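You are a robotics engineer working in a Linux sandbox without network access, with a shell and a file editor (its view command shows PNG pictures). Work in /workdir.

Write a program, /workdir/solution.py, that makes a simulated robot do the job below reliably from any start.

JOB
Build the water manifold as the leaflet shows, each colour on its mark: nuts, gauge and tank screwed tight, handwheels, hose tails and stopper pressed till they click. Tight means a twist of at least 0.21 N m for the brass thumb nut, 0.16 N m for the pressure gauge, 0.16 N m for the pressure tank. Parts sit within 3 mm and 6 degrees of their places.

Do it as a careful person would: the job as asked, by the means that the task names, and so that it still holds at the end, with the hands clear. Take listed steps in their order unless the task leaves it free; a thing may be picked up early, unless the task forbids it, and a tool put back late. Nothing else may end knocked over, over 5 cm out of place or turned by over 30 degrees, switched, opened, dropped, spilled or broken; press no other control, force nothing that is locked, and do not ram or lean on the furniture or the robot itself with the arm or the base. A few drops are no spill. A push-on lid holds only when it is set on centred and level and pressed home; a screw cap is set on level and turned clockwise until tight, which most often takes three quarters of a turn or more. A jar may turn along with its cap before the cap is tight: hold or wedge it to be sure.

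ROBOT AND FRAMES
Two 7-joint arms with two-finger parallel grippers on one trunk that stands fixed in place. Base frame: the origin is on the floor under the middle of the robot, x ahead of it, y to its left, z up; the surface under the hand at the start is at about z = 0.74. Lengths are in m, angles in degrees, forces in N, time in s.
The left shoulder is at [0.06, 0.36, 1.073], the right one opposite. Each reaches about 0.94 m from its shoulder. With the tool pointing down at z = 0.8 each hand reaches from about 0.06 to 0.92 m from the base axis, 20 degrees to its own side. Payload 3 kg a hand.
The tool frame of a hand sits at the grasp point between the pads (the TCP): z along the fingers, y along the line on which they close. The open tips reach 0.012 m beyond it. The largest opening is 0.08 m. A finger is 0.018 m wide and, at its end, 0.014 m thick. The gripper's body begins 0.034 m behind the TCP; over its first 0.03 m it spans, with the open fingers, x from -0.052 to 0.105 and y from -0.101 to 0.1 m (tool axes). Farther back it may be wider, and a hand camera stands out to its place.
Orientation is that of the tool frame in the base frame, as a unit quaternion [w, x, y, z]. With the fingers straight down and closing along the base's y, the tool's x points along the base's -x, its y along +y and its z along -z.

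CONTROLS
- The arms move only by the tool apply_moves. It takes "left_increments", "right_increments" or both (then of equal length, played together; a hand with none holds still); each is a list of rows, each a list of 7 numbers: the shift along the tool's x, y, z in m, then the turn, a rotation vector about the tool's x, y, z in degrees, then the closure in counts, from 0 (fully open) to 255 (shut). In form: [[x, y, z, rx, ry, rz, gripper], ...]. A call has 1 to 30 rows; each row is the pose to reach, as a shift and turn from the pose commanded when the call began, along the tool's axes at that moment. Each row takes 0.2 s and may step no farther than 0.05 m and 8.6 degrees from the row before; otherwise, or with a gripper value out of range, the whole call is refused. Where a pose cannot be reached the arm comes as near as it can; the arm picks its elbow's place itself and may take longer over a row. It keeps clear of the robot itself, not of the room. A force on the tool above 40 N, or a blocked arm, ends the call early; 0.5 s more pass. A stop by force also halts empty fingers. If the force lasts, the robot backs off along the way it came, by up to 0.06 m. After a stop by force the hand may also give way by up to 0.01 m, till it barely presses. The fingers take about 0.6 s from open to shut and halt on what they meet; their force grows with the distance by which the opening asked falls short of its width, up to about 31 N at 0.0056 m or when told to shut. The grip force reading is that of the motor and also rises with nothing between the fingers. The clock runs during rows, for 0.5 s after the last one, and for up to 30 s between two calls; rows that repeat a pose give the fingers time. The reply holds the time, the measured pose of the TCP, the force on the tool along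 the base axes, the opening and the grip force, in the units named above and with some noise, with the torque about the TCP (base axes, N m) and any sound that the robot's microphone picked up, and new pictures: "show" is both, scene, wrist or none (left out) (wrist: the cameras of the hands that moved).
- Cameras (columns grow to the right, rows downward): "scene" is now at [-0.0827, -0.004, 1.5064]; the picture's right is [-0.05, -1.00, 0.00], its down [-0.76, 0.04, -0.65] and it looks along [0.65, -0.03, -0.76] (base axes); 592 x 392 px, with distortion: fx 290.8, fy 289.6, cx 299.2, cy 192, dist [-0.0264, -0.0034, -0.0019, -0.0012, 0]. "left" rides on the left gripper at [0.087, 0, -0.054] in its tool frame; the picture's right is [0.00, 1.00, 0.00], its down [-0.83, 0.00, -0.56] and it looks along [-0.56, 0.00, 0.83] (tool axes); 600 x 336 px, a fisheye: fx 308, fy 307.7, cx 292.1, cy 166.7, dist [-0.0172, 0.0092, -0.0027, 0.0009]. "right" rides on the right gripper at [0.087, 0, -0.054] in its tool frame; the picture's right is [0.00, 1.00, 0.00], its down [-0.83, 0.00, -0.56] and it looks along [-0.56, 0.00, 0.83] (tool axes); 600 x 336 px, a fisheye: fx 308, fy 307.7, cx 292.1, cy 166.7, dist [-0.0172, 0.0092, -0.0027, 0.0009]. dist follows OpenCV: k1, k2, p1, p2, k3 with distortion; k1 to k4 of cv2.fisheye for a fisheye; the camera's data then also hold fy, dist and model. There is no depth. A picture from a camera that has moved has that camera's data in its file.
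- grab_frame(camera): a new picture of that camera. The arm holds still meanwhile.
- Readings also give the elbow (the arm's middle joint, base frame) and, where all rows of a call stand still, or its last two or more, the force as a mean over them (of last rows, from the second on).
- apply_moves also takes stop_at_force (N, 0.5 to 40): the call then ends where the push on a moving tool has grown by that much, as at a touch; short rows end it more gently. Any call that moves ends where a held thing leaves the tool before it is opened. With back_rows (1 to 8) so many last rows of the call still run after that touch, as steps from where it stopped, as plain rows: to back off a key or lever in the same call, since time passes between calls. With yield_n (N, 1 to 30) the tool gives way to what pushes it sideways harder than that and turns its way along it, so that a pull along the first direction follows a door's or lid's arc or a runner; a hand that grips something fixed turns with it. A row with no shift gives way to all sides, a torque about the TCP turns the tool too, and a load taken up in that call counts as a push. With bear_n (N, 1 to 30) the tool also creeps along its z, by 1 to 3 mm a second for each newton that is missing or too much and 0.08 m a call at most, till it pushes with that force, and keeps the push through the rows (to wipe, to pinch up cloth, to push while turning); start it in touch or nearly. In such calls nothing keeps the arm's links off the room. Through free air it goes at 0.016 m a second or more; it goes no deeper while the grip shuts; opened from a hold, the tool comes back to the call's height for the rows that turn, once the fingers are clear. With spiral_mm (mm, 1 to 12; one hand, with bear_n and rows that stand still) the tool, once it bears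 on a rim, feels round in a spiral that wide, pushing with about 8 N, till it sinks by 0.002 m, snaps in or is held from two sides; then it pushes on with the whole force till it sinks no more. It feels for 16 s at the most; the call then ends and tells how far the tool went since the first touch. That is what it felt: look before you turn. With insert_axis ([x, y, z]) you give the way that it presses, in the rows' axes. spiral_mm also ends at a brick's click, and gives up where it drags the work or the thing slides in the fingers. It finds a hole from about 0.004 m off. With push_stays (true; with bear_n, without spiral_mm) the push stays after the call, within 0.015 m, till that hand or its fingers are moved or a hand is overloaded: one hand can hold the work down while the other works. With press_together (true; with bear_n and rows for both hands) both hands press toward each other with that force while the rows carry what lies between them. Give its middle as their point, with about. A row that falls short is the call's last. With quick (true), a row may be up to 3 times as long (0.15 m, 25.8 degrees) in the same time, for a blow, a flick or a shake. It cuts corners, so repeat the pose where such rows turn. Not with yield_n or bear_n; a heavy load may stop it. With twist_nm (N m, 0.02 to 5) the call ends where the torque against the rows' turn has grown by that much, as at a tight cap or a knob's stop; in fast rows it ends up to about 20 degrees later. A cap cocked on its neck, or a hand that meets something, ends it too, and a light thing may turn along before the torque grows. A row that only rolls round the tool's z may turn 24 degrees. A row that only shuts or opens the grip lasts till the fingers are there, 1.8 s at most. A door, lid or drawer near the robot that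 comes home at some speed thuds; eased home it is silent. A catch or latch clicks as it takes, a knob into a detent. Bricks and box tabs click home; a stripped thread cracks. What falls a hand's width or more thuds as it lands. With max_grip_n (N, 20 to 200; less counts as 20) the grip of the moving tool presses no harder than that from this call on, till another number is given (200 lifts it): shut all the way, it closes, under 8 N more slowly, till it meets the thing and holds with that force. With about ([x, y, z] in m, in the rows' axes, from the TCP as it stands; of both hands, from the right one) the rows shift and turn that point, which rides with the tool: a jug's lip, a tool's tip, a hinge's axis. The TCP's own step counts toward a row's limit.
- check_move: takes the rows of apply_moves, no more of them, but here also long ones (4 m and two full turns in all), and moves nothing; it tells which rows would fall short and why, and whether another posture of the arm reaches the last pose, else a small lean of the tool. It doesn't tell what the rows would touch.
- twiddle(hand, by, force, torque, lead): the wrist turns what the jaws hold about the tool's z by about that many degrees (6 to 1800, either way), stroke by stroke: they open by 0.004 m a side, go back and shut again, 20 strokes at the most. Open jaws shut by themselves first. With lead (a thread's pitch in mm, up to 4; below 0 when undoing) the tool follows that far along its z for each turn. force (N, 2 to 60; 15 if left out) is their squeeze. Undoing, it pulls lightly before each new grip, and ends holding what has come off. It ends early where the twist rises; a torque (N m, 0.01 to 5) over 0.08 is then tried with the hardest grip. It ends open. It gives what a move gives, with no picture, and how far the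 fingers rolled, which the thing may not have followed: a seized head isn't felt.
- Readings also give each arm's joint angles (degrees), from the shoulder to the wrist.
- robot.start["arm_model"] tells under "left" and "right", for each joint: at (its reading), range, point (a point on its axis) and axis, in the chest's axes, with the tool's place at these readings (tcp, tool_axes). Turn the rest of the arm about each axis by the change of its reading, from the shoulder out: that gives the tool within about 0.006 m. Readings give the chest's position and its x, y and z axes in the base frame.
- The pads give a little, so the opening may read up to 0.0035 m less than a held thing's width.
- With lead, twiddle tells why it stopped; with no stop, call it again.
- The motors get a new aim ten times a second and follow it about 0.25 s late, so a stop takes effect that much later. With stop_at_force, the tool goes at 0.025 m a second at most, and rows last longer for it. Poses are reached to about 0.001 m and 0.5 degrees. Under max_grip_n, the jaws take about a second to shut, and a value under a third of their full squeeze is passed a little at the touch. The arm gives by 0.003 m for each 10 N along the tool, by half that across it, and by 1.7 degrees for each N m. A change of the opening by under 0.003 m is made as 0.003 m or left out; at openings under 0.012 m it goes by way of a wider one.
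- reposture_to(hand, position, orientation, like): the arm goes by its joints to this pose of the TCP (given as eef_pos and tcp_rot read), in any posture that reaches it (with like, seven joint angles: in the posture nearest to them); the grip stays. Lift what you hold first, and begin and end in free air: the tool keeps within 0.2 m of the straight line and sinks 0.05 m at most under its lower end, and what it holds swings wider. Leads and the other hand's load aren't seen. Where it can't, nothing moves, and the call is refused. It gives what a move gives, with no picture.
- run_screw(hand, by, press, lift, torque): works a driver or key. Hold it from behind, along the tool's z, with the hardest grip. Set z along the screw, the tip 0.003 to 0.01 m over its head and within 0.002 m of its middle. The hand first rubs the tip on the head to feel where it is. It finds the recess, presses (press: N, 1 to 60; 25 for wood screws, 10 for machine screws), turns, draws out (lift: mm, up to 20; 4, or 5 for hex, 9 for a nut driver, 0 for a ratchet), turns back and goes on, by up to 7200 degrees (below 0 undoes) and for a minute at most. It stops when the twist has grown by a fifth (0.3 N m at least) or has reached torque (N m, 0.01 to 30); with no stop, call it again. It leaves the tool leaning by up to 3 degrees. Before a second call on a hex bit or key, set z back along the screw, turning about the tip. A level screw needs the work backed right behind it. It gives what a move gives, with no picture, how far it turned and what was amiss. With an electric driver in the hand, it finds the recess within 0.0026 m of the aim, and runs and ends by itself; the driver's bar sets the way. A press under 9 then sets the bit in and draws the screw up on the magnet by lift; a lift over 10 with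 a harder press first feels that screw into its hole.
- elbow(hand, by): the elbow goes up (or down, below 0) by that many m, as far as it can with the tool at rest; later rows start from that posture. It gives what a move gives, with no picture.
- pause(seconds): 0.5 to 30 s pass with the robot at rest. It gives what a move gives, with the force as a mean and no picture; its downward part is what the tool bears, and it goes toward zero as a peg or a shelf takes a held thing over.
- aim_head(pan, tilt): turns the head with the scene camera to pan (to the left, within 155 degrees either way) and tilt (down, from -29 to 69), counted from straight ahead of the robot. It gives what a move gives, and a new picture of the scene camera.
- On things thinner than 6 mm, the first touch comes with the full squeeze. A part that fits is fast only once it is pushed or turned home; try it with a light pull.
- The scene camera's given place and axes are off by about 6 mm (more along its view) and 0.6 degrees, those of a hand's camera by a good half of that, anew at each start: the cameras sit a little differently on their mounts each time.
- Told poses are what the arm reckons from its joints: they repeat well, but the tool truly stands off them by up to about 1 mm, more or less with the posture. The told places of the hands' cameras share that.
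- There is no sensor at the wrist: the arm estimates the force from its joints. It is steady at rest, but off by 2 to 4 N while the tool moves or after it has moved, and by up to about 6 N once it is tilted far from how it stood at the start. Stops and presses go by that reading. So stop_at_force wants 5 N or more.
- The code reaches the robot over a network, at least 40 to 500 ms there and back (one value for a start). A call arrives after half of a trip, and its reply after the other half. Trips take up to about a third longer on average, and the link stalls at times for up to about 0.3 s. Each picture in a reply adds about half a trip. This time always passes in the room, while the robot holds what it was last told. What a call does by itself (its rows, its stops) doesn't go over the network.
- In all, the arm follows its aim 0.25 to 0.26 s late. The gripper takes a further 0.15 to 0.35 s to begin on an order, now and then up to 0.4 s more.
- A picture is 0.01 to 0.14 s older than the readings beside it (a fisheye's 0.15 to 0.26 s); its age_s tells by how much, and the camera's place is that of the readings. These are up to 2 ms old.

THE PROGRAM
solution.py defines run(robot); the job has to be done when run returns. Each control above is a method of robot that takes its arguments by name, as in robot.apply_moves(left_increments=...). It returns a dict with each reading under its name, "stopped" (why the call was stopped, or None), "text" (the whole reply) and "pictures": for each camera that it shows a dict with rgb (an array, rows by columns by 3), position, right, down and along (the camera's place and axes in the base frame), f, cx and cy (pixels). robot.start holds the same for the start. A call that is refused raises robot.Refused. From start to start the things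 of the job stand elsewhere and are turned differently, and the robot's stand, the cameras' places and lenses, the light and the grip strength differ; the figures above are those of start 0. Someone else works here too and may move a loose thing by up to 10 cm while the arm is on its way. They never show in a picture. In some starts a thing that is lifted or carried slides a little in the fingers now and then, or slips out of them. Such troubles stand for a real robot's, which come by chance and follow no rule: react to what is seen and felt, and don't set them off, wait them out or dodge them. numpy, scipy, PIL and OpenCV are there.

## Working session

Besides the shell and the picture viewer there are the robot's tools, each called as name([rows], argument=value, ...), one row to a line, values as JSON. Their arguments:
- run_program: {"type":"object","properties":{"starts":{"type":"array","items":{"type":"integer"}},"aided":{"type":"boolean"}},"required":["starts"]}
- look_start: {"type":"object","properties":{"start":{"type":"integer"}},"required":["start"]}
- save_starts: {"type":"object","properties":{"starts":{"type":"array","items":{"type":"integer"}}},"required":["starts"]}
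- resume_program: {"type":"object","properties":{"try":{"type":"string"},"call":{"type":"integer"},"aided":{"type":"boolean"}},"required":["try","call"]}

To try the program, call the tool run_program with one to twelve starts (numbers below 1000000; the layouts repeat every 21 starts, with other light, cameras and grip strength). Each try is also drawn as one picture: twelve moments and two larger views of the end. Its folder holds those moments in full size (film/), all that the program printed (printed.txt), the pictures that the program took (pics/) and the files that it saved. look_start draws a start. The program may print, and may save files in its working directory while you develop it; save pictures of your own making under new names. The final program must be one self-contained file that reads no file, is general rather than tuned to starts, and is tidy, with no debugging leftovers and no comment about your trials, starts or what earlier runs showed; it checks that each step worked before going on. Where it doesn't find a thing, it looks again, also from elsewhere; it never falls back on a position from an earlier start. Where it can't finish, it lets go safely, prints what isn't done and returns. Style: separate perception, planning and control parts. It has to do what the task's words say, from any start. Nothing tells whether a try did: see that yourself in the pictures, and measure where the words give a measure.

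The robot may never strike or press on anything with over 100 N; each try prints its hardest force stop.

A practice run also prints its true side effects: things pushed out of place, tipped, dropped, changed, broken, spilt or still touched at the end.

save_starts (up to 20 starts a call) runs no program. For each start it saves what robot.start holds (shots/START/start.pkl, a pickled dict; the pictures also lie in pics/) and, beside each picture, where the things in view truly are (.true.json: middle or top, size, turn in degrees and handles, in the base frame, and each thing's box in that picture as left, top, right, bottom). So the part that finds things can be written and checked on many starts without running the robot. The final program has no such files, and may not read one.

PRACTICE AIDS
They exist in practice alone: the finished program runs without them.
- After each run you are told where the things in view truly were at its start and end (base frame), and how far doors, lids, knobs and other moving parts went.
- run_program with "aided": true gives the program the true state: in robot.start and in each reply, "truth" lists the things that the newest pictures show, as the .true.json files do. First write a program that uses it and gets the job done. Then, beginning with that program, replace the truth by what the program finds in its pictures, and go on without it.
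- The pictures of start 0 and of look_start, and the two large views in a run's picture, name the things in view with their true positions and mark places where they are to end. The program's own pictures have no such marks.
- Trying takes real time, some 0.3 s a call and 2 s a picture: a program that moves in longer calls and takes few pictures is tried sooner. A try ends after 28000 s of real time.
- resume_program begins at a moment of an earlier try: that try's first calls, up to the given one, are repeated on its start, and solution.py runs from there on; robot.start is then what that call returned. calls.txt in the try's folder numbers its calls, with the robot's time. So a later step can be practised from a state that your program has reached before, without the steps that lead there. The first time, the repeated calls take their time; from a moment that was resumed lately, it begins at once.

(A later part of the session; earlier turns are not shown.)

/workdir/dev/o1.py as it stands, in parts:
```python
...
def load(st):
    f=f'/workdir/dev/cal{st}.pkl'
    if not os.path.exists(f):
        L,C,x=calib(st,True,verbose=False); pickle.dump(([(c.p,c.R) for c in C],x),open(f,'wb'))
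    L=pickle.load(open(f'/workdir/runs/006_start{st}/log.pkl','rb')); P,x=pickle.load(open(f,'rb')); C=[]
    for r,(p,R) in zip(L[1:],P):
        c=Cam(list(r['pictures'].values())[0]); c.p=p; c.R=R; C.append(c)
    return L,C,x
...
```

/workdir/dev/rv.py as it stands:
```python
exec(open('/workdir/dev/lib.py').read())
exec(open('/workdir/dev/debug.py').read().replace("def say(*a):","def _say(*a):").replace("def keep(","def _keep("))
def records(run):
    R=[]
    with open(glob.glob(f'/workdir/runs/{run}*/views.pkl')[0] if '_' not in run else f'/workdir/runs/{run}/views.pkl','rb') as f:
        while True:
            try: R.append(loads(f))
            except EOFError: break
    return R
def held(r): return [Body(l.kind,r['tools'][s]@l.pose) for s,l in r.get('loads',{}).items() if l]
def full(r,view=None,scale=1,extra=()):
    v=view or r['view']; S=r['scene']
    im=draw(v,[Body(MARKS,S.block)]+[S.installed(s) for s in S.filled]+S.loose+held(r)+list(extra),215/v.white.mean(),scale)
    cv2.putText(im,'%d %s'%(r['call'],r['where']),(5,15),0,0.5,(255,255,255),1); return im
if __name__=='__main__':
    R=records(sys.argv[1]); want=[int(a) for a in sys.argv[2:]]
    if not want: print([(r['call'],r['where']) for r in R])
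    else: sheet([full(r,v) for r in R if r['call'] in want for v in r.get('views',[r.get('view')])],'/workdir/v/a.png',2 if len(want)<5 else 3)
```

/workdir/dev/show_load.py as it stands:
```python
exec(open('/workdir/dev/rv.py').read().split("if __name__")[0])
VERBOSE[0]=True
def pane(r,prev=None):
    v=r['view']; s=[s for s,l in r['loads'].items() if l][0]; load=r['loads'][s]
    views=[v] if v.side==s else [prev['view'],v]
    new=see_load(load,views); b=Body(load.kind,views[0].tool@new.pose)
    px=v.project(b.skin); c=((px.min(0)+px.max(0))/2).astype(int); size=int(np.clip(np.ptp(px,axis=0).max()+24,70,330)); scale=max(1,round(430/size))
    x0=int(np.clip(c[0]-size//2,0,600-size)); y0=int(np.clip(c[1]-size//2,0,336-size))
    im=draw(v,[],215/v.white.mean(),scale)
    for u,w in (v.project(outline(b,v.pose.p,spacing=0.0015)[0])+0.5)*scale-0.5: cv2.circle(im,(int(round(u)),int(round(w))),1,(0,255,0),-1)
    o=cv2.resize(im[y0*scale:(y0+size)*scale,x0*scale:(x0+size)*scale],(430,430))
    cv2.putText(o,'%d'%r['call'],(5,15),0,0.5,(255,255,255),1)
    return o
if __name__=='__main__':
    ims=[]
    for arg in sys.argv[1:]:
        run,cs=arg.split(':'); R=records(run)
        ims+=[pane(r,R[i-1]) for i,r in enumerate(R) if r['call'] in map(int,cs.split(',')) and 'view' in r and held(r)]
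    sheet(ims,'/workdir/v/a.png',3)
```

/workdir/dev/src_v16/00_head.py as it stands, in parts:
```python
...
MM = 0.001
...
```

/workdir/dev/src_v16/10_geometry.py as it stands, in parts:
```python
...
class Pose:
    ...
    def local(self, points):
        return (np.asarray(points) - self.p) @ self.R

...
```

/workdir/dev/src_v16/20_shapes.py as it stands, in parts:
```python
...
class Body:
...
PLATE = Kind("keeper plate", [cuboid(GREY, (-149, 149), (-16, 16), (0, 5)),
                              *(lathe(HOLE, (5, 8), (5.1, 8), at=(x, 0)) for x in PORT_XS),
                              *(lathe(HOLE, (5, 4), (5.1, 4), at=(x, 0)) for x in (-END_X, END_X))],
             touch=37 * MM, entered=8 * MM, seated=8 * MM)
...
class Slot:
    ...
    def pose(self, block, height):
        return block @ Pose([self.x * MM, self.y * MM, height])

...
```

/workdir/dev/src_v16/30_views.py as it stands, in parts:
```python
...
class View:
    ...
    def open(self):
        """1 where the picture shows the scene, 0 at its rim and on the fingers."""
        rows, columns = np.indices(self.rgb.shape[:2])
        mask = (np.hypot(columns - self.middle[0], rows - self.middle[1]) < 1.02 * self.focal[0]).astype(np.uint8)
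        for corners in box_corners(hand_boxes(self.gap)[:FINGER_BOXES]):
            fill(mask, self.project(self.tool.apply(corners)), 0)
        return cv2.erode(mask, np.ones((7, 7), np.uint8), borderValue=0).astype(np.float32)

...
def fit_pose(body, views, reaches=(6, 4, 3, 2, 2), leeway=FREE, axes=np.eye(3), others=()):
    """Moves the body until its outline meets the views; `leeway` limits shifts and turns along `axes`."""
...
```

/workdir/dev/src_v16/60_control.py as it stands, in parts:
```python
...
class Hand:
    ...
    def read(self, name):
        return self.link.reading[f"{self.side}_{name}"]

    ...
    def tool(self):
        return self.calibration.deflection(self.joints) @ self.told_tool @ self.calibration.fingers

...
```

```bash
cd /workdir; for s in 0 6 8 9 17; do echo == $s; grep "SETBACK\|   > \|REFUSED\|check:\|excess\|pull rise" runs/017_start$s/log.txt | grep -v "heard: snap'\]$" | grep -v "twiddle" | cut -c1-210; done
```

```text
== 0
 376   788    > apply_moves {'bear_n': 12, 'spiral_mm': 4} stopped in row 2 (right hand): it sank and bears again, or is held from two sides; the commanded pose is now the measured one ['the right tool went sin
 458   931 touch excess 0.1
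 464   943 pull rise -0.0 sank 0.4
 515  1057 touch excess -2.4
 520  1069 pull rise -0.1 sank 1.1
== 6
 207   478    > apply_moves {'bear_n': 12, 'spiral_mm': 4} stopped in row 2 (right hand): it sank and bears again, or is held from two sides; the commanded pose is now the measured one ['the right tool went sin
 367   874    > apply_moves {'bear_n': 12, 'spiral_mm': 4} stopped in row 2 (right hand): it sank and bears again, or is held from two sides; the commanded pose is now the measured one ['the right tool went sin
 430  1006    > apply_moves {'bear_n': 12, 'spiral_mm': 4} stopped in row 2 (left hand): it sank and bears again, or is held from two sides; the commanded pose is now the measured one ['the left tool went since
 451  1045 touch excess 0.3
 456  1057 pull rise 0.0 sank 1.0
 516  1233 touch excess -1.7
 522  1246 pull rise 0.2 sank 0.8
== 8
 260   611    > apply_moves {'bear_n': 12, 'spiral_mm': 4} stopped in row 2 (left hand): it sank and bears again, or is held from two sides; the commanded pose is now the measured one ['the left tool went since
 317   736 SETBACK the red hose tail has moved
 509  1114 touch excess -0.2
 513  1122    > apply_moves {'twist_nm': 0.35} stopped in row 8 (left hand): the torque grew by the amount asked; the commanded pose is now the measured one []
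 514  1123 pull rise 0.0 sank 0.4
 580  1316 touch excess -1.5
 585  1325    > apply_moves {'twist_nm': 0.35} stopped in row 10 (left hand): the torque grew by the amount asked; the commanded pose is now the measured one []
 586  1328 pull rise -0.0 sank 0.5
 595  1342    > apply_moves {'twist_nm': 0.35, 'max_grip_n': 20} stopped in row 5 (left hand): the torque grew by the amount asked; the commanded pose is now the measured one []
== 9
  35    64    check: left hand would fall short: row 8, 9 (row 8: the arm is stretched; short by 0.01 m and 4.0 degrees; no clear posture reaches the last pose from here; it does with the tool turned by [0.0, -
  35    64 SETBACK in looking the arm cannot get there
  88   206    > apply_moves {} stopped in row 8 (left hand): the held thing left the tool; the commanded pose is now the measured one []
  88   206 SETBACK the red cartridge slipped out of the hand
 262   692    > apply_moves {'twist_nm': 0.35, 'max_grip_n': 20} stopped in row 13 (right hand): the torque grew by the amount asked; the commanded pose is now the measured one []
 349   948 SETBACK the fingers missed the red hose tail
 377  1016 touch excess 4.0
 490  1295    > apply_moves {'bear_n': 12, 'spiral_mm': 4} stopped in row 2 (left hand): it sank and bears again, or is held from two sides; the commanded pose is now the measured one ['the left tool went since
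 513  1351    > apply_moves {'bear_n': 12, 'spiral_mm': 4} stopped in row 2 (left hand): it sank and bears again, or is held from two sides; the commanded pose is now the measured one ['the left tool went since
 564  1482 touch excess 0.0
 569  1496 pull rise -0.0 sank 1.0
 630  1680 touch excess -1.4
 635  1694 pull rise 0.0 sank 0.8
== 17
 153   291    > apply_moves {'bear_n': 12, 'spiral_mm': 4}  ['the right tool went since the first touch: [-0.0034, -0.0021, -0.0001]']
 407   871    > apply_moves {'bear_n': 12, 'spiral_mm': 4} stopped in row 2 (right hand): it sank and bears again, or is held from two sides; the commanded pose is now the measured one ['the right tool went sin
 467   974 touch excess 0.5
 472   985 pull rise -0.1 sank 0.9
 518  1103 touch excess -2.2
 525  1117    > apply_moves {'bear_n': 12, 'spiral_mm': 4} stopped in row 2 (right hand): it sank and bears again, or is held from two sides; the commanded pose is now the measured one ['the right tool went sin
 528  1124 pull rise 0.0 sank 0.8
```

```bash
cd /workdir; export OMP_NUM_THREADS=1; cat > dev/t_y.py <<'EOF'
exec(open('/workdir/dev/rv.py').read().split("if __name__")[0])
for run in sys.argv[1:]:
    R=records(run); out={'left':[],'right':[]}; seen=set()
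    for r in R:
        if 'view' not in r or not held(r) or r['where']!='seat/hover': continue
        v=r['view']; load=r['loads'][v.side]
        if not load or load.kind is PLATE: continue
        b=Body(load.kind,v.tool@load.pose)
        f=fit_pose(b,[v],(12,8,5,3,2,2),(0.7*MM,5*MM,0.7*MM,0.5,1,0.5),v.tool.R)
        out[v.side].append('%s %.1f(%.2f)'%(load.kind.name.split()[-1][:4],v.tool.local(f.body.pose.p)[1]*1000,f.error))
    print(run)
    for s in out: print('  ',s,' '.join(out[s]))
EOF
python3 dev/t_y.py 017_start0 017_start5 017_start6 017_start8 017_start9 017_start17
```

```text
017_start0
   left cart -1.5(0.46) cart -1.4(0.41) nut -2.0(0.30) tail -0.1(0.42) tail 0.6(0.34) hand -1.2(0.40) hand -1.2(0.35) gaug -0.8(0.38) tank 0.0(0.46)
   right cart 0.5(0.27) cart 0.1(0.41) nut 0.5(0.33) tail -0.6(0.33) stop 1.3(0.75) hand 1.1(0.37) hand 0.3(0.56)
017_start5
   left cart 2.3(0.45) cart 2.1(0.40) nut 0.5(0.45) tail 3.1(0.44)
   right cart -1.3(0.32) cart -0.8(0.45) nut -1.1(0.43)
017_start6
   left cart -1.4(0.47) nut 2.0(0.45) tail 0.2(0.31) tail 0.5(0.36) tail 1.2(0.25) hand -1.1(0.39) hand -1.0(0.48) gaug -1.0(0.37) tank 1.3(0.67)
   right cart 0.2(0.48) cart 0.2(0.49) cart 1.4(0.47) nut -0.8(0.53) stop 1.0(0.23) hand 0.6(0.38) hand 0.6(0.38)
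017_start8
   left cart -1.0(0.50) cart -0.9(0.47) nut -0.8(0.40) tail -1.1(0.57) tail 0.5(0.28) hand -1.0(0.34) hand -0.3(0.58) gaug -1.2(0.41) tank -0.4(0.43)
   right cart 0.3(0.32) cart 0.1(0.59) nut 1.0(0.35) tail 0.1(0.29) stop 0.9(0.78) hand 1.0(0.35) hand 0.0(0.62)
017_start9
   left cart 0.7(0.51) nut 2.2(0.41) tail 0.3(0.40) tail 2.9(0.45) hand 0.9(0.44) hand -0.1(0.67)
   right cart -0.4(0.31) cart -0.5(0.44) cart -0.1(0.41) nut -0.3(0.40) tail 0.8(0.94) stop 0.5(0.39) hand 0.6(0.54) hand -0.1(0.46) gaug -0.2(0.32) tank -0.3(0.37)
017_start17
   left cart -1.3(0.45) nut -2.7(0.46) tail -2.0(0.31) tail -1.5(0.37) hand -1.1(0.38) hand -1.7(0.39) gaug -0.9(0.44)
   right cart 0.2(0.33) cart 0.5(0.40) cart 0.3(0.37) nut 0.9(0.56) tail -0.3(0.34) stop 0.2(0.39) hand -0.0(0.34) hand 1.1(0.78) tank 0.8(0.28)
```

```bash
cd /workdir; for s in 0 6 8 9 17; do echo == $s; awk '/=====/{k=$4" "$5" "$6} / load /{l=$0} /spiral/{print k; print "   " substr(l,1,170); getline; print "   " $0}' runs/017_start$s/log.txt; done; sed -n '/^ 340 /,/^ 392 /p' runs/017_start9/log.txt | cut -c1-200 | head -40
```

```text
== 0
blue handwheel at
    371   776 load blue handwheel firm 0.38 slid 0.39 ag 0.86 n 56 was [ 0.15  0.   14.99] [-0.  0. -1.] is [ 0.46  1.08 15.18] [-0.01  0.   -1.  ]
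    377   788 height 30.4 entered 29.3 off [-0.66 -1.38]
== 6
thumb nut at
    202   466 load thumb nut firm 0.43 slid 0.41 ag 0.73 n 33 was [ 5.94 -0.53 19.38] [-0.46 -0.   -0.89] is [ 6.01 -0.67 19.44] [-0.48 -0.   -0.88]
    208   479 height 18.1 entered 19.3 off [2.94 0.11]
blue handwheel at
    362   858 load blue handwheel firm 0.37 slid 0.39 ag 0.81 n 52 was [ 0.37  0.   15.15] [-0.  0. -1.] is [ 0.35  0.6  15.44] [-0.01 -0.   -1.  ]
    368   875 height 29.1 entered 29.3 off [-0.53 -0.26]
red handwheel at
    424   988 load red handwheel firm 0.49 slid 0.40 ag 0.66 n 42 was [ 0.72  0.   13.5 ] [-0.03 -0.   -1.  ] is [ 1.08 -1.04 14.94] [-0.03  0.   -1.  ]
    431  1008 height 33.1 entered 29.3 off [0.37 0.49]
== 8
blue hose tail
    255   598 load blue hose tail firm 0.62 slid 0.48 ag 0.43 n 19 was [ 0.67 -0.   51.46] [-0.  0. -1.] is [-0.06 -1.07 50.8 ] [-0. -0. -1.]
    261   612 height -22.3 entered -22.7 off [-0.8   2.21]
== 9
red handwheel at
    485  1283 load red handwheel firm 0.41 slid 0.40 ag 0.79 n 50 was [ 0.37 -0.   14.63] [ 0. -0. -1.] is [-0.06  0.9  14.21] [-0.01  0.   -1.  ]
    491  1297 height 31.1 entered 29.3 off [0.03 0.73]
red handwheel at
    507  1338 load red handwheel firm 0.67 slid 0.64 ag 0.42 n 22 was [ 4.84  0.   15.48] [-0.42  0.   -0.91] is [ 4.4 -0.1 15.2] [-0.43  0.   -0.9 ]
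    514  1353 height 31.2 entered 29.3 off [-0.61 -0.14]
== 17
thumb nut at
    147   267 load thumb nut firm 0.54 slid 0.47 ag 0.74 n 32 was [-0.17 -0.   14.82] [-0.  0. -1.] is [-0.08  0.8  14.89] [-0.01 -0.   -1.  ]
    154   292 height 19.9 entered 19.3 off [-3.77 -2.18]
blue handwheel at
    401   853 load blue handwheel firm 0.43 slid 0.44 ag 0.77 n 55 was [-5.55  0.51 17.53] [ 0.34  0.06 -0.94] is [-5.42  0.32 17.48] [ 0.33  0.06 -0.94]
    408   872 height 32.3 entered 29.3 off [ 0.86 -1.87]
pressure tank at
    515  1098 load pressure tank firm 0.29 slid 0.29 ag 0.90 n 66 was [ 0.23  0.   84.76] [-0. -0. -1.] is [-0.29  0.81 84.5 ] [ 0.01  0.   -1.  ]
    526  1118 height -7.8 entered -7.5 off [ 0.89 -1.59]
```

```bash
cd /workdir; awk '$1>=335 && $1<=392' runs/017_start9/log.txt | cut -c1-200; echo; awk '$1>=140 && $1<=200' runs/017_start17/log.txt | cut -c1-200; echo; awk '$1>=418 && $1<=442' runs/017_start6/log.txt | cut -c1-200
```

```text
 339   926 aim L  (0.500 0.000 0.950) spin -90 tilt 55 open 30 cost 2
 343   935 load red hose tail firm 0.58 slid 0.56 ag 0.53 n 51 was [34.83  0.   -4.92] [-0.94  0.    0.34] is [37.21  1.77 -4.08] [-0.95  0.    0.32]
 349   948 SETBACK the fingers missed the red hose tail
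 356   962 block ag 0.69 n 182 [-1.15  0.36  0.58] 0.14
 356   962 scene: pressure tank [ 733 -234  774] t91 y132 | blue handwheel [ 446 -504  757] t0 y8 | red handwheel [741 172 756] t0 y105 | blue handwheel [ 754 -532  757] t0 y-82 | pressure gauge [ 785
 356   962 aim L  (0.500 0.000 0.950) spin -74 tilt 60 open 30 cost 7
 362   978 load red hose tail firm 0.53 slid 0.50 ag 0.64 n 61 was [37.21  1.77 -4.08] [-0.95  0.    0.32] is [37.4   2.19 -4.6 ] [-0.95 -0.    0.32]
 368   995 aim R  (0.645 -0.204 0.830) spin 32 tilt 0 open 26 cost 1
 372  1006 load red hose tail firm 0.95 slid 0.82 ag 0.07 n 3 was [ 0.72  0.   53.7 ] [-0. -0. -1.] is [ 0.88  0.59 53.8 ] [-0. -0. -1.]
 372  1006 block ag 0.89 n 130 [-0.21  0.66 -0.13] -0.07
 374  1010 height 11.2 entered -22.7 off [3.62 1.42]
 375  1012 height 7.0 entered -22.7 off [4.5  2.49]
 376  1014 height 6.8 entered -22.7 off [5.34 2.72]
 377  1016 touch excess 4.0
 377  1016 height 3.4 entered -22.7 off [8.69 3.95]
 378  1018 load red hose tail firm 0.96 slid 0.39 ag 0.79 n 52 was [-3.56  0.02 57.48] [-0. -0. -1.] is [10.58  0.67 62.63] [-0.21 -0.02 -0.98]
 378  1018 block ag 0.89 n 126 [ 0.27 -0.23 -0.04] -0.04
 379  1021 load red hose tail firm 0.36 slid 0.36 ag 0.82 n 54 was [10.58  0.67 62.63] [-0.21 -0.02 -0.98] is [11.12  0.56 62.38] [-0.21 -0.02 -0.98]
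 379  1021 block ag 0.85 n 122 [-0.29  0.04  0.05] -0.01
 380  1023 height 3.9 entered -22.7 off [-0.33 -0.42]
 381  1027 height -23.8 entered -22.7 off [1.25 0.84]
 381  1027 height -23.8 entered -22.7 off [1.25 0.84]
 381  1027 height -23.8 entered -22.7 off [1.25 0.84]
 382  1030 aim R  (0.644 -0.204 0.849) spin 50 tilt 0 open 0 cost 1
 384  1033 block ag 0.83 n 106 [-0.07 -0.16  0.03] -0.05
 384  1033 slot red hose tail at +26 mm along the block ag 0.55 n 33 share 0.95 [-0.1   0.08  0.6 ]
 386  1037 press from 1.1
 387  1042    > apply_moves {'stop_at_force': 34}  ['heard: snap']
 387  1042 press to 0.0 1
 388  1043 ===== blanking stopper at +78 mm along the block real 2043
 388  1043 aim L blanking stopper t80 y149 (0.705 0.293 0.755) spin -31 tilt 0 open 37 cost 69
 392  1055 confirm blanking stopper ag 1.00 share 0.91 shift [-0.08  0.01  0.  ]
 392  1055 pick L blanking stopper t80 y149 (0.706 0.294 0.754) spin -31 tilt 0 open 37 cost 68

 140   255 confirm thumb nut ag 0.67 share 0.84 shift [-0.43  0.23 -0.02]
 140   255 pick R thumb nut t0 y14 (0.677 -0.384 0.764) spin -0 tilt 0 open 45 cost 3
 145   264 aim R  (0.578 -0.154 0.832) spin 50 tilt 0 open 43 cost 1
 147   267 load thumb nut firm 0.54 slid 0.47 ag 0.74 n 32 was [-0.17 -0.   14.82] [-0.  0. -1.] is [-0.08  0.8  14.89] [-0.01 -0.   -1.  ]
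 147   267 block ag 0.83 n 145 [0.1  0.31 0.09] 0.03
 149   269 height 33.5 entered 19.3 off [-0.2   0.37]
 150   270 height 29.5 entered 19.3 off [-0.62  0.13]
 151   272 height 29.3 entered 19.3 off [-0.41  0.37]
 153   291    > apply_moves {'bear_n': 12, 'spiral_mm': 4}  ['the right tool went since the first touch: [-0.0034, -0.0021, -0.0001]']
 154   292 height 19.9 entered 19.3 off [-3.77 -2.18]
 155   293 aim R  (0.578 -0.153 0.828) spin 90 tilt 0 open 39 cost 3
 157   295 block ag 0.84 n 52 [-1.16 -1.91  0.43] -0.51
 157   295 slot thumb nut at -134 mm along the block ag 0.76 n 56 share 0.87 [-0.28  0.1   5.32]
 185   387    > twiddle {'by': 180, 'force': 25, 'torque': 0.27, 'lead': 1.0499999999999998} the twist at the wrist rose to the torque asked for ['fingers rolled: 42.0', 'strokes: 2']
 186   388 block ag 0.83 n 130 [ 0.12 -0.82 -0.39] -0.31
 186   388 slot thumb nut at -134 mm along the block ag 0.74 n 55 share 0.86 [-0.1   0.02 -0.51]
 186   388 ===== thumb nut at +134 mm along the block real 880
 186   388 aim L thumb nut t0 y-94 (0.539 0.277 0.772) spin -75 tilt 0 open 45 cost 11
 190   401 confirm thumb nut ag 0.76 share 0.87 shift [ 0.26 -0.12 -0.01]
 190   401 pick L thumb nut t0 y-115 (0.540 0.277 0.771) spin -75 tilt 0 open 45 cost 10
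 195   417 aim L  (0.563 0.111 0.840) spin -91 tilt 0 open 43 cost 1
 197   419 load thumb nut firm 0.46 slid 0.46 ag 0.81 n 39 was [-0.01  0.   22.47] [ 0.  0. -1.] is [-0.08 -2.58 22.74] [-0.01 -0.   -1.  ]
 197   419 block ag 0.98 n 40 [-0.99  1.54  0.58] -0.26
 198   420 load thumb nut firm 0.41 slid 0.43 ag 0.79 n 37 was [-0.08 -2.58 22.74] [-0.01 -0.   -1.  ] is [-0.21 -2.95 22.69] [-0.01  0.   -1.  ]
 198   420 block ag 0.98 n 40 [-0.19 -0.32  0.05] -0.07
 199   422 height 34.4 entered 19.3 off [-0.44  0.27]
 200   424 height 18.8 entered 19.3 off [-0.64  0.01]
 200   424 height 18.8 entered 19.3 off [-0.64  0.01]
 200   424 height 18.8 entered 19.3 off [-0.64  0.01]

 422   984 aim L  (0.660 -0.016 0.842) spin -70 tilt 2 open 47 cost 2
 424   988 load red handwheel firm 0.49 slid 0.40 ag 0.66 n 42 was [ 0.72  0.   13.5 ] [-0.03 -0.   -1.  ] is [ 1.08 -1.04 14.94] [-0.03  0.   -1.  ]
 424   988 block ag 0.95 n 78 [ 0.07 -0.15  0.24] -0.02
 426   991 height 41.1 entered 29.3 off [-0.02 -0.45]
 427   993 height 39.2 entered 29.3 off [ 0.28 -0.15]
 428   995 height 35.8 entered 29.3 off [ 1.95 -3.04]
 430  1006    > apply_moves {'bear_n': 12, 'spiral_mm': 4} stopped in row 2 (left hand): it sank and bears again, or is held from two sides; the commanded pose is now the measured one ['the left tool 
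 431  1008 height 33.1 entered 29.3 off [0.37 0.49]
 432  1010 aim L  (0.660 -0.016 0.854) spin -70 tilt 0 open 0 cost 2
 434  1012 block ag 0.91 n 89 [ 0.26  0.15 -0.08] 0.01
 434  1012 slot red handwheel at +78 mm along the block ag 0.41 n 39 share 0.61 [-0.08 -0.03  6.24]
 436  1016 press from 1.5
 437  1021    > apply_moves {'stop_at_force': 34}  ['heard: snap']
 437  1021 press to 0.1 1
 438  1022 ===== pressure gauge at -134 mm along the block real 2286
 438  1022 aim L pressure gauge t0 y-40 (0.763 0.020 0.787) spin -45 tilt 0 open 57 cost 4
 440  1025 confirm pressure gauge ag 0.59 share 0.84 shift [ 0.25 -0.59  0.01]
 440  1025 pick L pressure gauge t0 y-41 (0.763 0.019 0.787) spin -45 tilt 0 open 57 cost 3
```

```bash
cd /workdir; f(){ awk -v a=$2 -v b=$3 '$1>=a && $1<=b' runs/017_start$1/calls.log | sed 's/q \[[^]]*\]//; s/elb \[[^]]*\]//' | cut -c1-220; echo; }; f 9 343 349; f 9 362 368; f 5 441 447; f 5 461 466; f 5 479 484; export OMP_NUM_THREADS=1; python3 dev/show_load.py 017_start9:343,362,372 017_start5:441,461,479 >/dev/null
```

```text
343 935.4 1813 r apply_moves 15 {} [0.4991, -0.0748, 0.9954] spin -0.1 tilt 55.0 gap 0.0258 F [-2.3, -1.4, 1.9] T [0.05, -0.16, -0.41]    []
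344 937.5 1817 r apply_moves 2 {} [0.5008, -0.0568, 0.9818] spin -0.0 tilt 53.7 gap 0.0258 F [-0.5, -1.8, 1.2] T [-0.07, -0.09, -0.25]    []
345 940.8 1822 r apply_moves 10 {'stop_at_force': 9} [0.503, -0.02, 0.9541] spin 0.1 tilt 53.7 gap 0.0258 F [-0.9, -8.2, 6.0] T [0.12, -0.1, -0.33]    []
346 942.2 1824 r apply_moves 2 {} [0.503, -0.02, 0.9541] spin 0.0 tilt 53.7 gap 0.0258 F [-1.0, -8.2, 5.9] T [0.13, -0.09, -0.34]    []
347 943.8 1827 r apply_moves 2 {} [0.5004, -0.0156, 0.9511] spin -0.3 tilt 53.6 gap 0.0258 F [-0.1, -1.1, 1.3] T [0.13, -0.13, -0.18]    []
348 945.7 1830 r apply_moves 2 {'max_grip_n': 200} [0.5005, -0.0134, 0.9503] spin -0.1 tilt 53.4 gap 0.0195 F [-0.7, -0.8, 2.2] T [0.18, -0.17, -0.24]    []
349 947.6 1833 r apply_moves 2 {} [0.5004, -0.0138, 0.9498] spin -0.1 tilt 53.4 gap 0.0253 F [-0.4, -2.0, -0.5] T [0.29, -0.04, -0.26]    []

362 978.2 1889 r apply_moves 17 {} [0.5212, -0.0723, 0.9874] spin -15.6 tilt 59.8 gap 0.0253 F [-0.8, -2.2, 0.0] T [0.02, -0.15, -0.33]    []
363 980.2 1892 r apply_moves 2 {} [0.5145, -0.0551, 0.9754] spin -15.8 tilt 60.0 gap 0.0253 F [-0.2, -1.5, 1.8] T [-0.01, 0.09, -0.25]    []
364 983.5 1897 r apply_moves 11 {'stop_at_force': 9} [0.5026, -0.0158, 0.9519] spin -16.1 tilt 60.3 gap 0.0253 F [1.5, -8.2, 6.1] T [0.06, -0.28, -0.43]    []
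365 984.9 1899 r apply_moves 2 {} [0.5025, -0.0157, 0.9519] spin -16.1 tilt 60.3 gap 0.0253 F [1.6, -8.3, 6.1] T [0.07, -0.27, -0.43]    []
366 986.4 1901 r apply_moves 2 {} [0.502, -0.0157, 0.9513] spin -15.9 tilt 60.1 gap 0.0255 F [4.5, -10.2, 6.4] T [0.1, -0.22, -0.64]    []
367 992.8 1912 r apply_moves 2 {'max_grip_n': 200} [0.5024, -0.015, 0.9523] spin -15.7 tilt 60.4 gap 0.0141 F [3.7, -8.9, 10.5] T [-0.01, -0.25, -0.59]    []
368 995.4 1917 l apply_moves 6 {} [0.5182, 0.0566, 0.9855] spin -74.8 tilt 59.3 gap 0.0307 F [-1.1, 1.1, 1.8] T [-0.17, -0.3, -0.02]    []

441 968.6 2196 l apply_moves 17 {} [0.4303, 0.097, 1.0065] spin -90.4 tilt 54.7 gap 0.0249 F [0.3, -1.2, 1.2] T [0.39, 0.07, -0.18]    []
442 970.0 2199 l apply_moves 2 {} [0.4344, 0.0786, 0.9967] spin -90.5 tilt 54.2 gap 0.0249 F [-0.5, -0.6, 0.6] T [0.11, -0.1, -0.08]    []
443 972.9 2203 l apply_moves 11 {'stop_at_force': 9} [0.4353, 0.0381, 0.9669] spin -90.7 tilt 53.7 gap 0.0249 F [0.1, 0.6, 2.0] T [0.22, 0.01, -0.38]    []
444 973.9 2205 l apply_moves 2 {} [0.4345, 0.0379, 0.9674] spin -90.7 tilt 53.7 gap 0.0249 F [1.5, 1.8, 1.3] T [0.19, 0.0, -0.37]    []
445 975.0 2207 l apply_moves 2 {} [0.4338, 0.0361, 0.9658] spin -90.3 tilt 54.2 gap 0.0249 F [0.0, -1.4, 1.6] T [0.27, 0.04, -0.26]    []
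446 976.4 2209 l apply_moves 2 {'max_grip_n': 200} [0.4327, 0.0357, 0.9657] spin -90.5 tilt 54.2 gap 0.0195 F [-2.4, -1.0, 0.8] T [0.1, 0.05, -0.3]    []
447 977.9 2211 l apply_moves 2 {} [0.4341, 0.0363, 0.9659] spin -90.5 tilt 54.2 gap 0.0255 F [0.0, -0.4, 1.8] T [0.17, -0.12, -0.24]    []

461 1006.5 2264 l apply_moves 3 {} [0.4055, 0.0954, 0.9999] spin -105.7 tilt 60.0 gap 0.0255 F [0.5, -1.4, 1.7] T [0.17, 0.15, -0.17]    []
462 1007.8 2267 l apply_moves 2 {} [0.413, 0.0774, 0.9893] spin -106.3 tilt 59.5 gap 0.0255 F [0.2, -1.2, -0.2] T [0.09, -0.11, -0.21]    []
463 1010.5 2271 l apply_moves 10 {'stop_at_force': 9} [0.4262, 0.0366, 0.9643] spin -106.2 tilt 60.0 gap 0.0255 F [0.5, -1.8, 0.2] T [0.18, 0.1, -0.03]    []
464 1011.5 2273 l apply_moves 2 {} [0.4273, 0.0365, 0.9631] spin -106.0 tilt 60.1 gap 0.0255 F [-2.1, -1.9, 0.6] T [0.19, 0.0, 0.01]    []
465 1012.9 2275 l apply_moves 2 {'max_grip_n': 200} [0.4259, 0.0366, 0.9626] spin -106.2 tilt 60.1 gap 0.0195 F [-2.7, -1.4, -0.1] T [0.12, 0.04, -0.24]    []
466 1014.2 2278 l apply_moves 2 {} [0.4269, 0.0364, 0.9632] spin -106.2 tilt 60.1 gap 0.0255 F [-0.2, -1.3, 0.0] T [0.04, 0.16, -0.26]    []

479 1042.4 2328 l apply_moves 18 {} [0.459, 0.0975, 0.9994] spin -74.3 tilt 59.7 gap 0.0255 F [0.8, -1.1, 2.3] T [0.27, -0.14, -0.46]    []
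480 1043.9 2331 l apply_moves 2 {} [0.4523, 0.0782, 0.9837] spin -74.0 tilt 60.8 gap 0.0255 F [-0.2, -0.2, 1.9] T [0.09, -0.04, -0.19]    []
481 1046.5 2334 l apply_moves 10 {'stop_at_force': 9} [0.4388, 0.0376, 0.9597] spin -73.9 tilt 60.7 gap 0.0255 F [-0.6, 0.2, 0.6] T [0.0, 0.01, -0.27]    []
482 1047.5 2336 l apply_moves 2 {} [0.4389, 0.0369, 0.9601] spin -73.1 tilt 60.9 gap 0.0255 F [0.1, 0.3, 1.5] T [0.02, 0.09, -0.44]    []
483 1049.0 2339 l apply_moves 2 {'max_grip_n': 200} [0.4383, 0.0374, 0.9612] spin -73.4 tilt 61.1 gap 0.0108 F [-2.3, 1.5, 4.9] T [0.09, 0.02, -0.52]    []
484 1051.9 2343 r apply_moves 6 {} [0.4498, -0.0584, 0.9852] spin -105.0 tilt 59.7 gap 0.0216 F [1.2, 1.5, -3.3] T [0.2, 0.29, -0.06]    []
```

View /workdir/v/a.png

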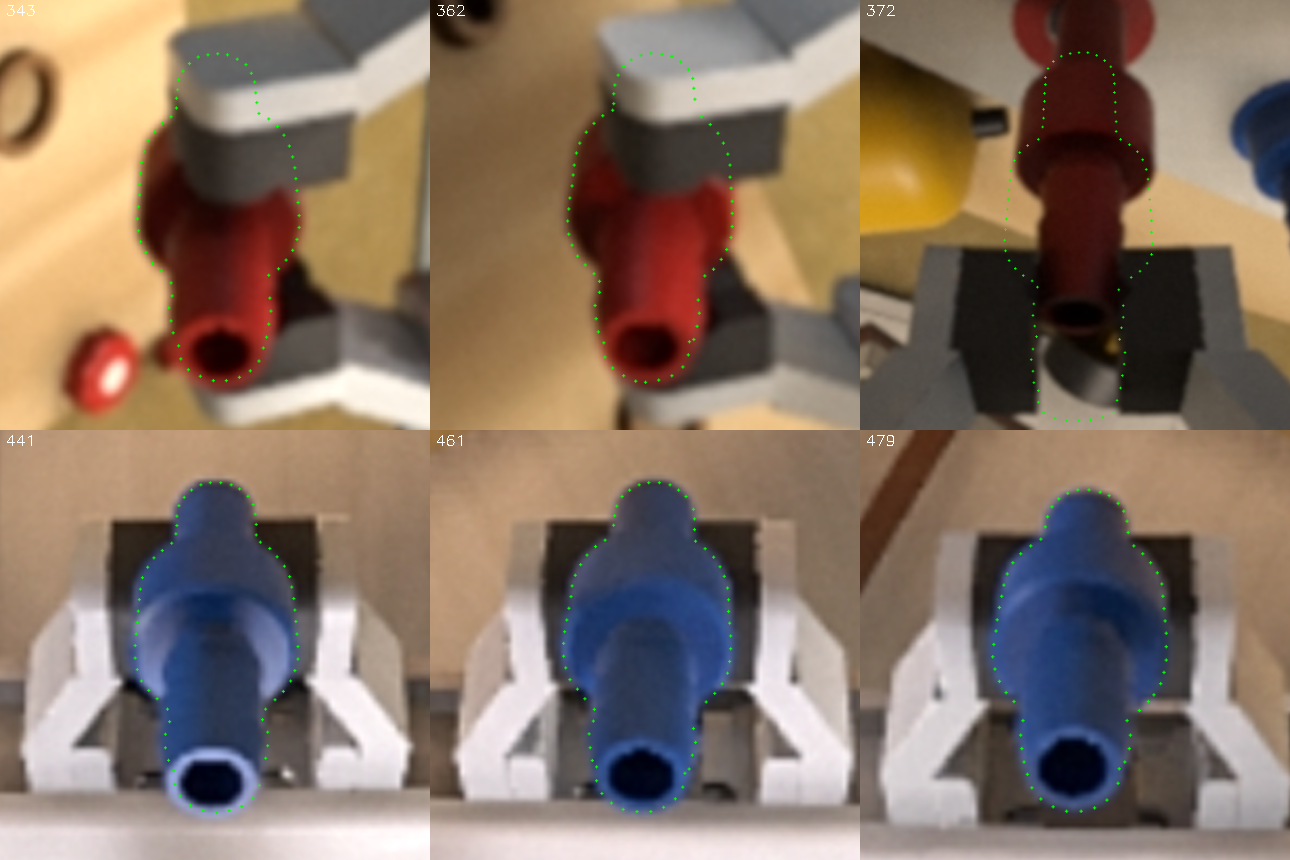

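```bash
cd /workdir; for s in 0 6 8 9 17; do echo == $s; grep "twiddle\|slot \(thumb\|press\)" runs/017_start$s/log.txt | sed "s/{'by.*'torque': \([0-9.]\{4\}\).*}/\1/; s/the twist at the wrist rose to the torque asked for/ROSE/; s/mm along the block//" | cut -c1-130 | awk '{printf "%s |", substr($0,12)} /slot/ && ++n%2==0 {print ""}' | sed 's/  */ /g; s/fingers rolled/r/g; s/twiddle//g; s/slot//g'; done; awk '$1>=312 && $1<=335' runs/017_start8/log.txt | cut -c1-420
```

```text
== 0
 thumb nut at -134 ag 0.65 n 48 share 0.74 [0.11 0.1 5.02] | >  0.27 ROSE ['r: 71.0', 'strokes: 3'] | thumb nut at -134 ag 0.78 n 58 share 0.81 [-0.12 0.04 -0.6 ] |
 thumb nut at +134 ag 0.57 n 42 share 0.80 [ 0.2 -0.09 5.48] | >  0.27 ROSE ['r: 87.0', 'strokes: 3'] | thumb nut at +134 ag 0.65 n 48 share 0.88 [ 0.11 0.04 -0.58] |
 pressure gauge at -134 ag 0.51 n 83 share 0.49 [-0.07 -0.3 3.84] | >  0.22 ROSE ['r: 42.0', 'strokes: 2'] | pressure gauge at -134 ag 0.67 n 110 share 0.95 [ 0.1 -0.1 0.93] |
 pressure tank at +134 ag 0.68 n 100 share 0.77 [-0.09 0.03 3.12] | >  0.22 ROSE ['r: 64.0', 'strokes: 3'] | pressure tank at +134 ag 0.65 n 96 share 0.83 [ 0.11 -0.01 -0.21] |
== 6
 thumb nut at -134 ag 0.81 n 60 share 0.82 [0.07 0.09 4.94] | >  0.27 ['r: 180.0', 'strokes: 2'] | >  0.27 ROSE ['r: 11.0', 'strokes: 2'] | thumb nut at -134 ag 0.62 n 46 share 0.70 [ 0.11 0.04 -0.83] |
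 thumb nut at +134 ag 0.81 n 60 share 0.76 [-0.07 0.11 5.07] | >  0.27 ROSE ['r: 149.0', 'strokes: 3'] | thumb nut at +134 ag 0.68 n 50 share 0.75 [-0.06 0.07 -0.99] |
 pressure gauge at -134 ag 0.56 n 92 share 0.56 [0.01 0.1 4.56] | >  0.22 ROSE ['r: 41.0', 'strokes: 2'] | pressure gauge at -134 ag 0.40 n 66 share 0.49 [0.01 0.02 1.12] |
 pressure tank at +134 ag 0.82 n 121 share 0.85 [ 0.01 -0.19 4.64] | >  0.22 ROSE ['r: 64.0', 'strokes: 3'] | pressure tank at +134 ag 0.61 n 91 share 0.82 [0.02 0.16 0.55] |
== 8
 thumb nut at -134 ag 0.51 n 38 share 0.84 [ 0.08 -0.06 6.71] | >  0.27 ['r: 180.0', 'strokes: 3'] | >  0.27 ROSE ['r: 2.0', 'strokes: 2'] | thumb nut at -134 ag 0.59 n 44 share 0.80 [ 0.06 -0.08 0.51] |
 thumb nut at +134 ag 0.69 n 51 share 0.85 [0.06 0.09 5.3 ] | >  0.27 ROSE ['r: 111.0', 'strokes: 3'] | thumb nut at +134 ag 0.88 n 65 share 0.87 [-0.12 0.02 -0.69] |
 pressure gauge at -134 ag 0.35 n 57 share 0.53 [-0.03 -0.02 4.82] | >  0.22 ROSE ['r: 135.0', 'strokes: 3'] | pressure gauge at -134 ag 0.66 n 109 share 0.87 [-0.07 -0.15 1.56] |
 pressure tank at +134 ag 0.84 n 125 share 0.82 [-0.12 -0.02 3.44] | >  0.22 ['r: 180.0', 'strokes: 2'] | >  0.22 ['r: 180.0', 'strokes: 3'] | >  0.22 ['r: 180.0', 'strokes: 3'] | >  {'by': 180, 'force': 25, 'torque': 0.2, 'lead': 1.5000000000000002} ['r: 180.0', 'strokes: 3 | >  0.18 ['r: 180.0', 'strokes: 3'] | pressure tank at +134 ag 0.82 n 122 share 0.83 [ 0.05 -0.07 0.36] |
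 pressure tank at +134 ag 0.76 n 114 share 0.84 [-0. -0.1 -0.5] | >  0.22 ROSE ['r: 64.0', 'strokes: 3'] | pressure tank at +134 ag 0.64 n 94 share 0.82 [ 0.27 0.12 -0.16] |
== 9
 thumb nut at -134 ag 0.62 n 46 share 0.85 [ 0.26 -0.08 6.46] | >  0.27 ROSE ['r: 63.0', 'strokes: 3'] | thumb nut at -134 ag 0.81 n 60 share 0.85 [ 0.13 -0. -0.48] |
 thumb nut at +134 ag 0.78 n 57 share 0.83 [0.04 0.1 5.7 ] | >  0.27 ['r: 180.0', 'strokes: 2'] | >  0.27 ROSE ['r: 143.0', 'strokes: 4'] | thumb nut at +134 ag 0.68 n 50 share 0.87 [ 0.11 -0.08 -0.57] |
 pressure gauge at -134 ag 0.77 n 124 share 0.79 [0.01 0.06 4.41] | >  0.22 ROSE ['r: 42.0', 'strokes: 2'] | pressure gauge at -134 ag 0.41 n 67 share 0.48 [-0.05 0.02 0.94] |
 pressure tank at +134 ag 0.70 n 104 share 0.83 [ 0.2 -0.04 3.77] | >  0.22 ROSE ['r: 64.0', 'strokes: 3'] | pressure tank at +134 ag 0.74 n 109 share 0.78 [-0.29 -0.1 0.52] |
== 17
 thumb nut at -134 ag 0.76 n 56 share 0.87 [-0.28 0.1 5.32] | >  0.27 ROSE ['r: 42.0', 'strokes: 2'] | thumb nut at -134 ag 0.74 n 55 share 0.86 [-0.1 0.02 -0.51] |
 thumb nut at +134 ag 0.66 n 49 share 0.92 [-0.1 -0.09 5.22] | >  0.27 ROSE ['r: 64.0', 'strokes: 3'] | thumb nut at +134 ag 0.82 n 61 share 0.82 [ 0.05 -0.09 -0.62] |
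 pressure gauge at -134 ag 0.65 n 106 share 0.47 [0.07 0.26 4.02] | >  0.22 ROSE ['r: 64.0', 'strokes: 3'] | pressure gauge at -134 ag 0.71 n 115 share 0.83 [0.1 0.13 0.22] |
 pressure tank at +134 ag 0.70 n 104 share 0.81 [0.22 0.05 3.39] | >  0.22 ROSE ['r: 64.0', 'strokes: 3'] | pressure tank at +134 ag 0.53 n 78 share 0.65 [-0.25 -0.19 -0.02] |
 312   721 ===== red hose tail at +26 mm along the block real 1531
 312   721 aim L red hose tail t89 y-93 (0.336 0.272 0.764) spin -93 tilt 0 open 28 cost 34
 317   736 confirm red hose tail ag 0.00 share -0.99 shift [0. 0. 0.]
 317   736 SETBACK the red hose tail has moved
 325   747 block ag 0.83 n 148 [0.38 0.05 0.97] 0.12
 325   747 scene: pressure tank [ 635 -132  765] t93 y-68 | pressure gauge [576 258 774] t0 y-7 | red handwheel [416 298 757] t0 y130 | blue handwheel [ 394 -230  756] t0 y-80 | blanking stopper [303 350 758] t79 y47 | blue handwheel [ 609 -431  754] t34 y-42 | red hose tail [341 185 761] t90 y-85 | red handwheel [347 418 754] t33 y89 MISSING []
 325   747 aim L red hose tail t90 y-85 (0.339 0.204 0.765) spin -85 tilt 0 open 28 cost 26
 327   758 confirm red hose tail ag 1.00 share 1.00 shift [-0.08  0.42  0.  ]
 327   758 pick L red hose tail t90 y-85 (0.339 0.205 0.763) spin -85 tilt 0 open 28 cost 25
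 333   771 aim L  (0.420 0.000 0.950) spin -90 tilt 45 open 22 cost 0
```

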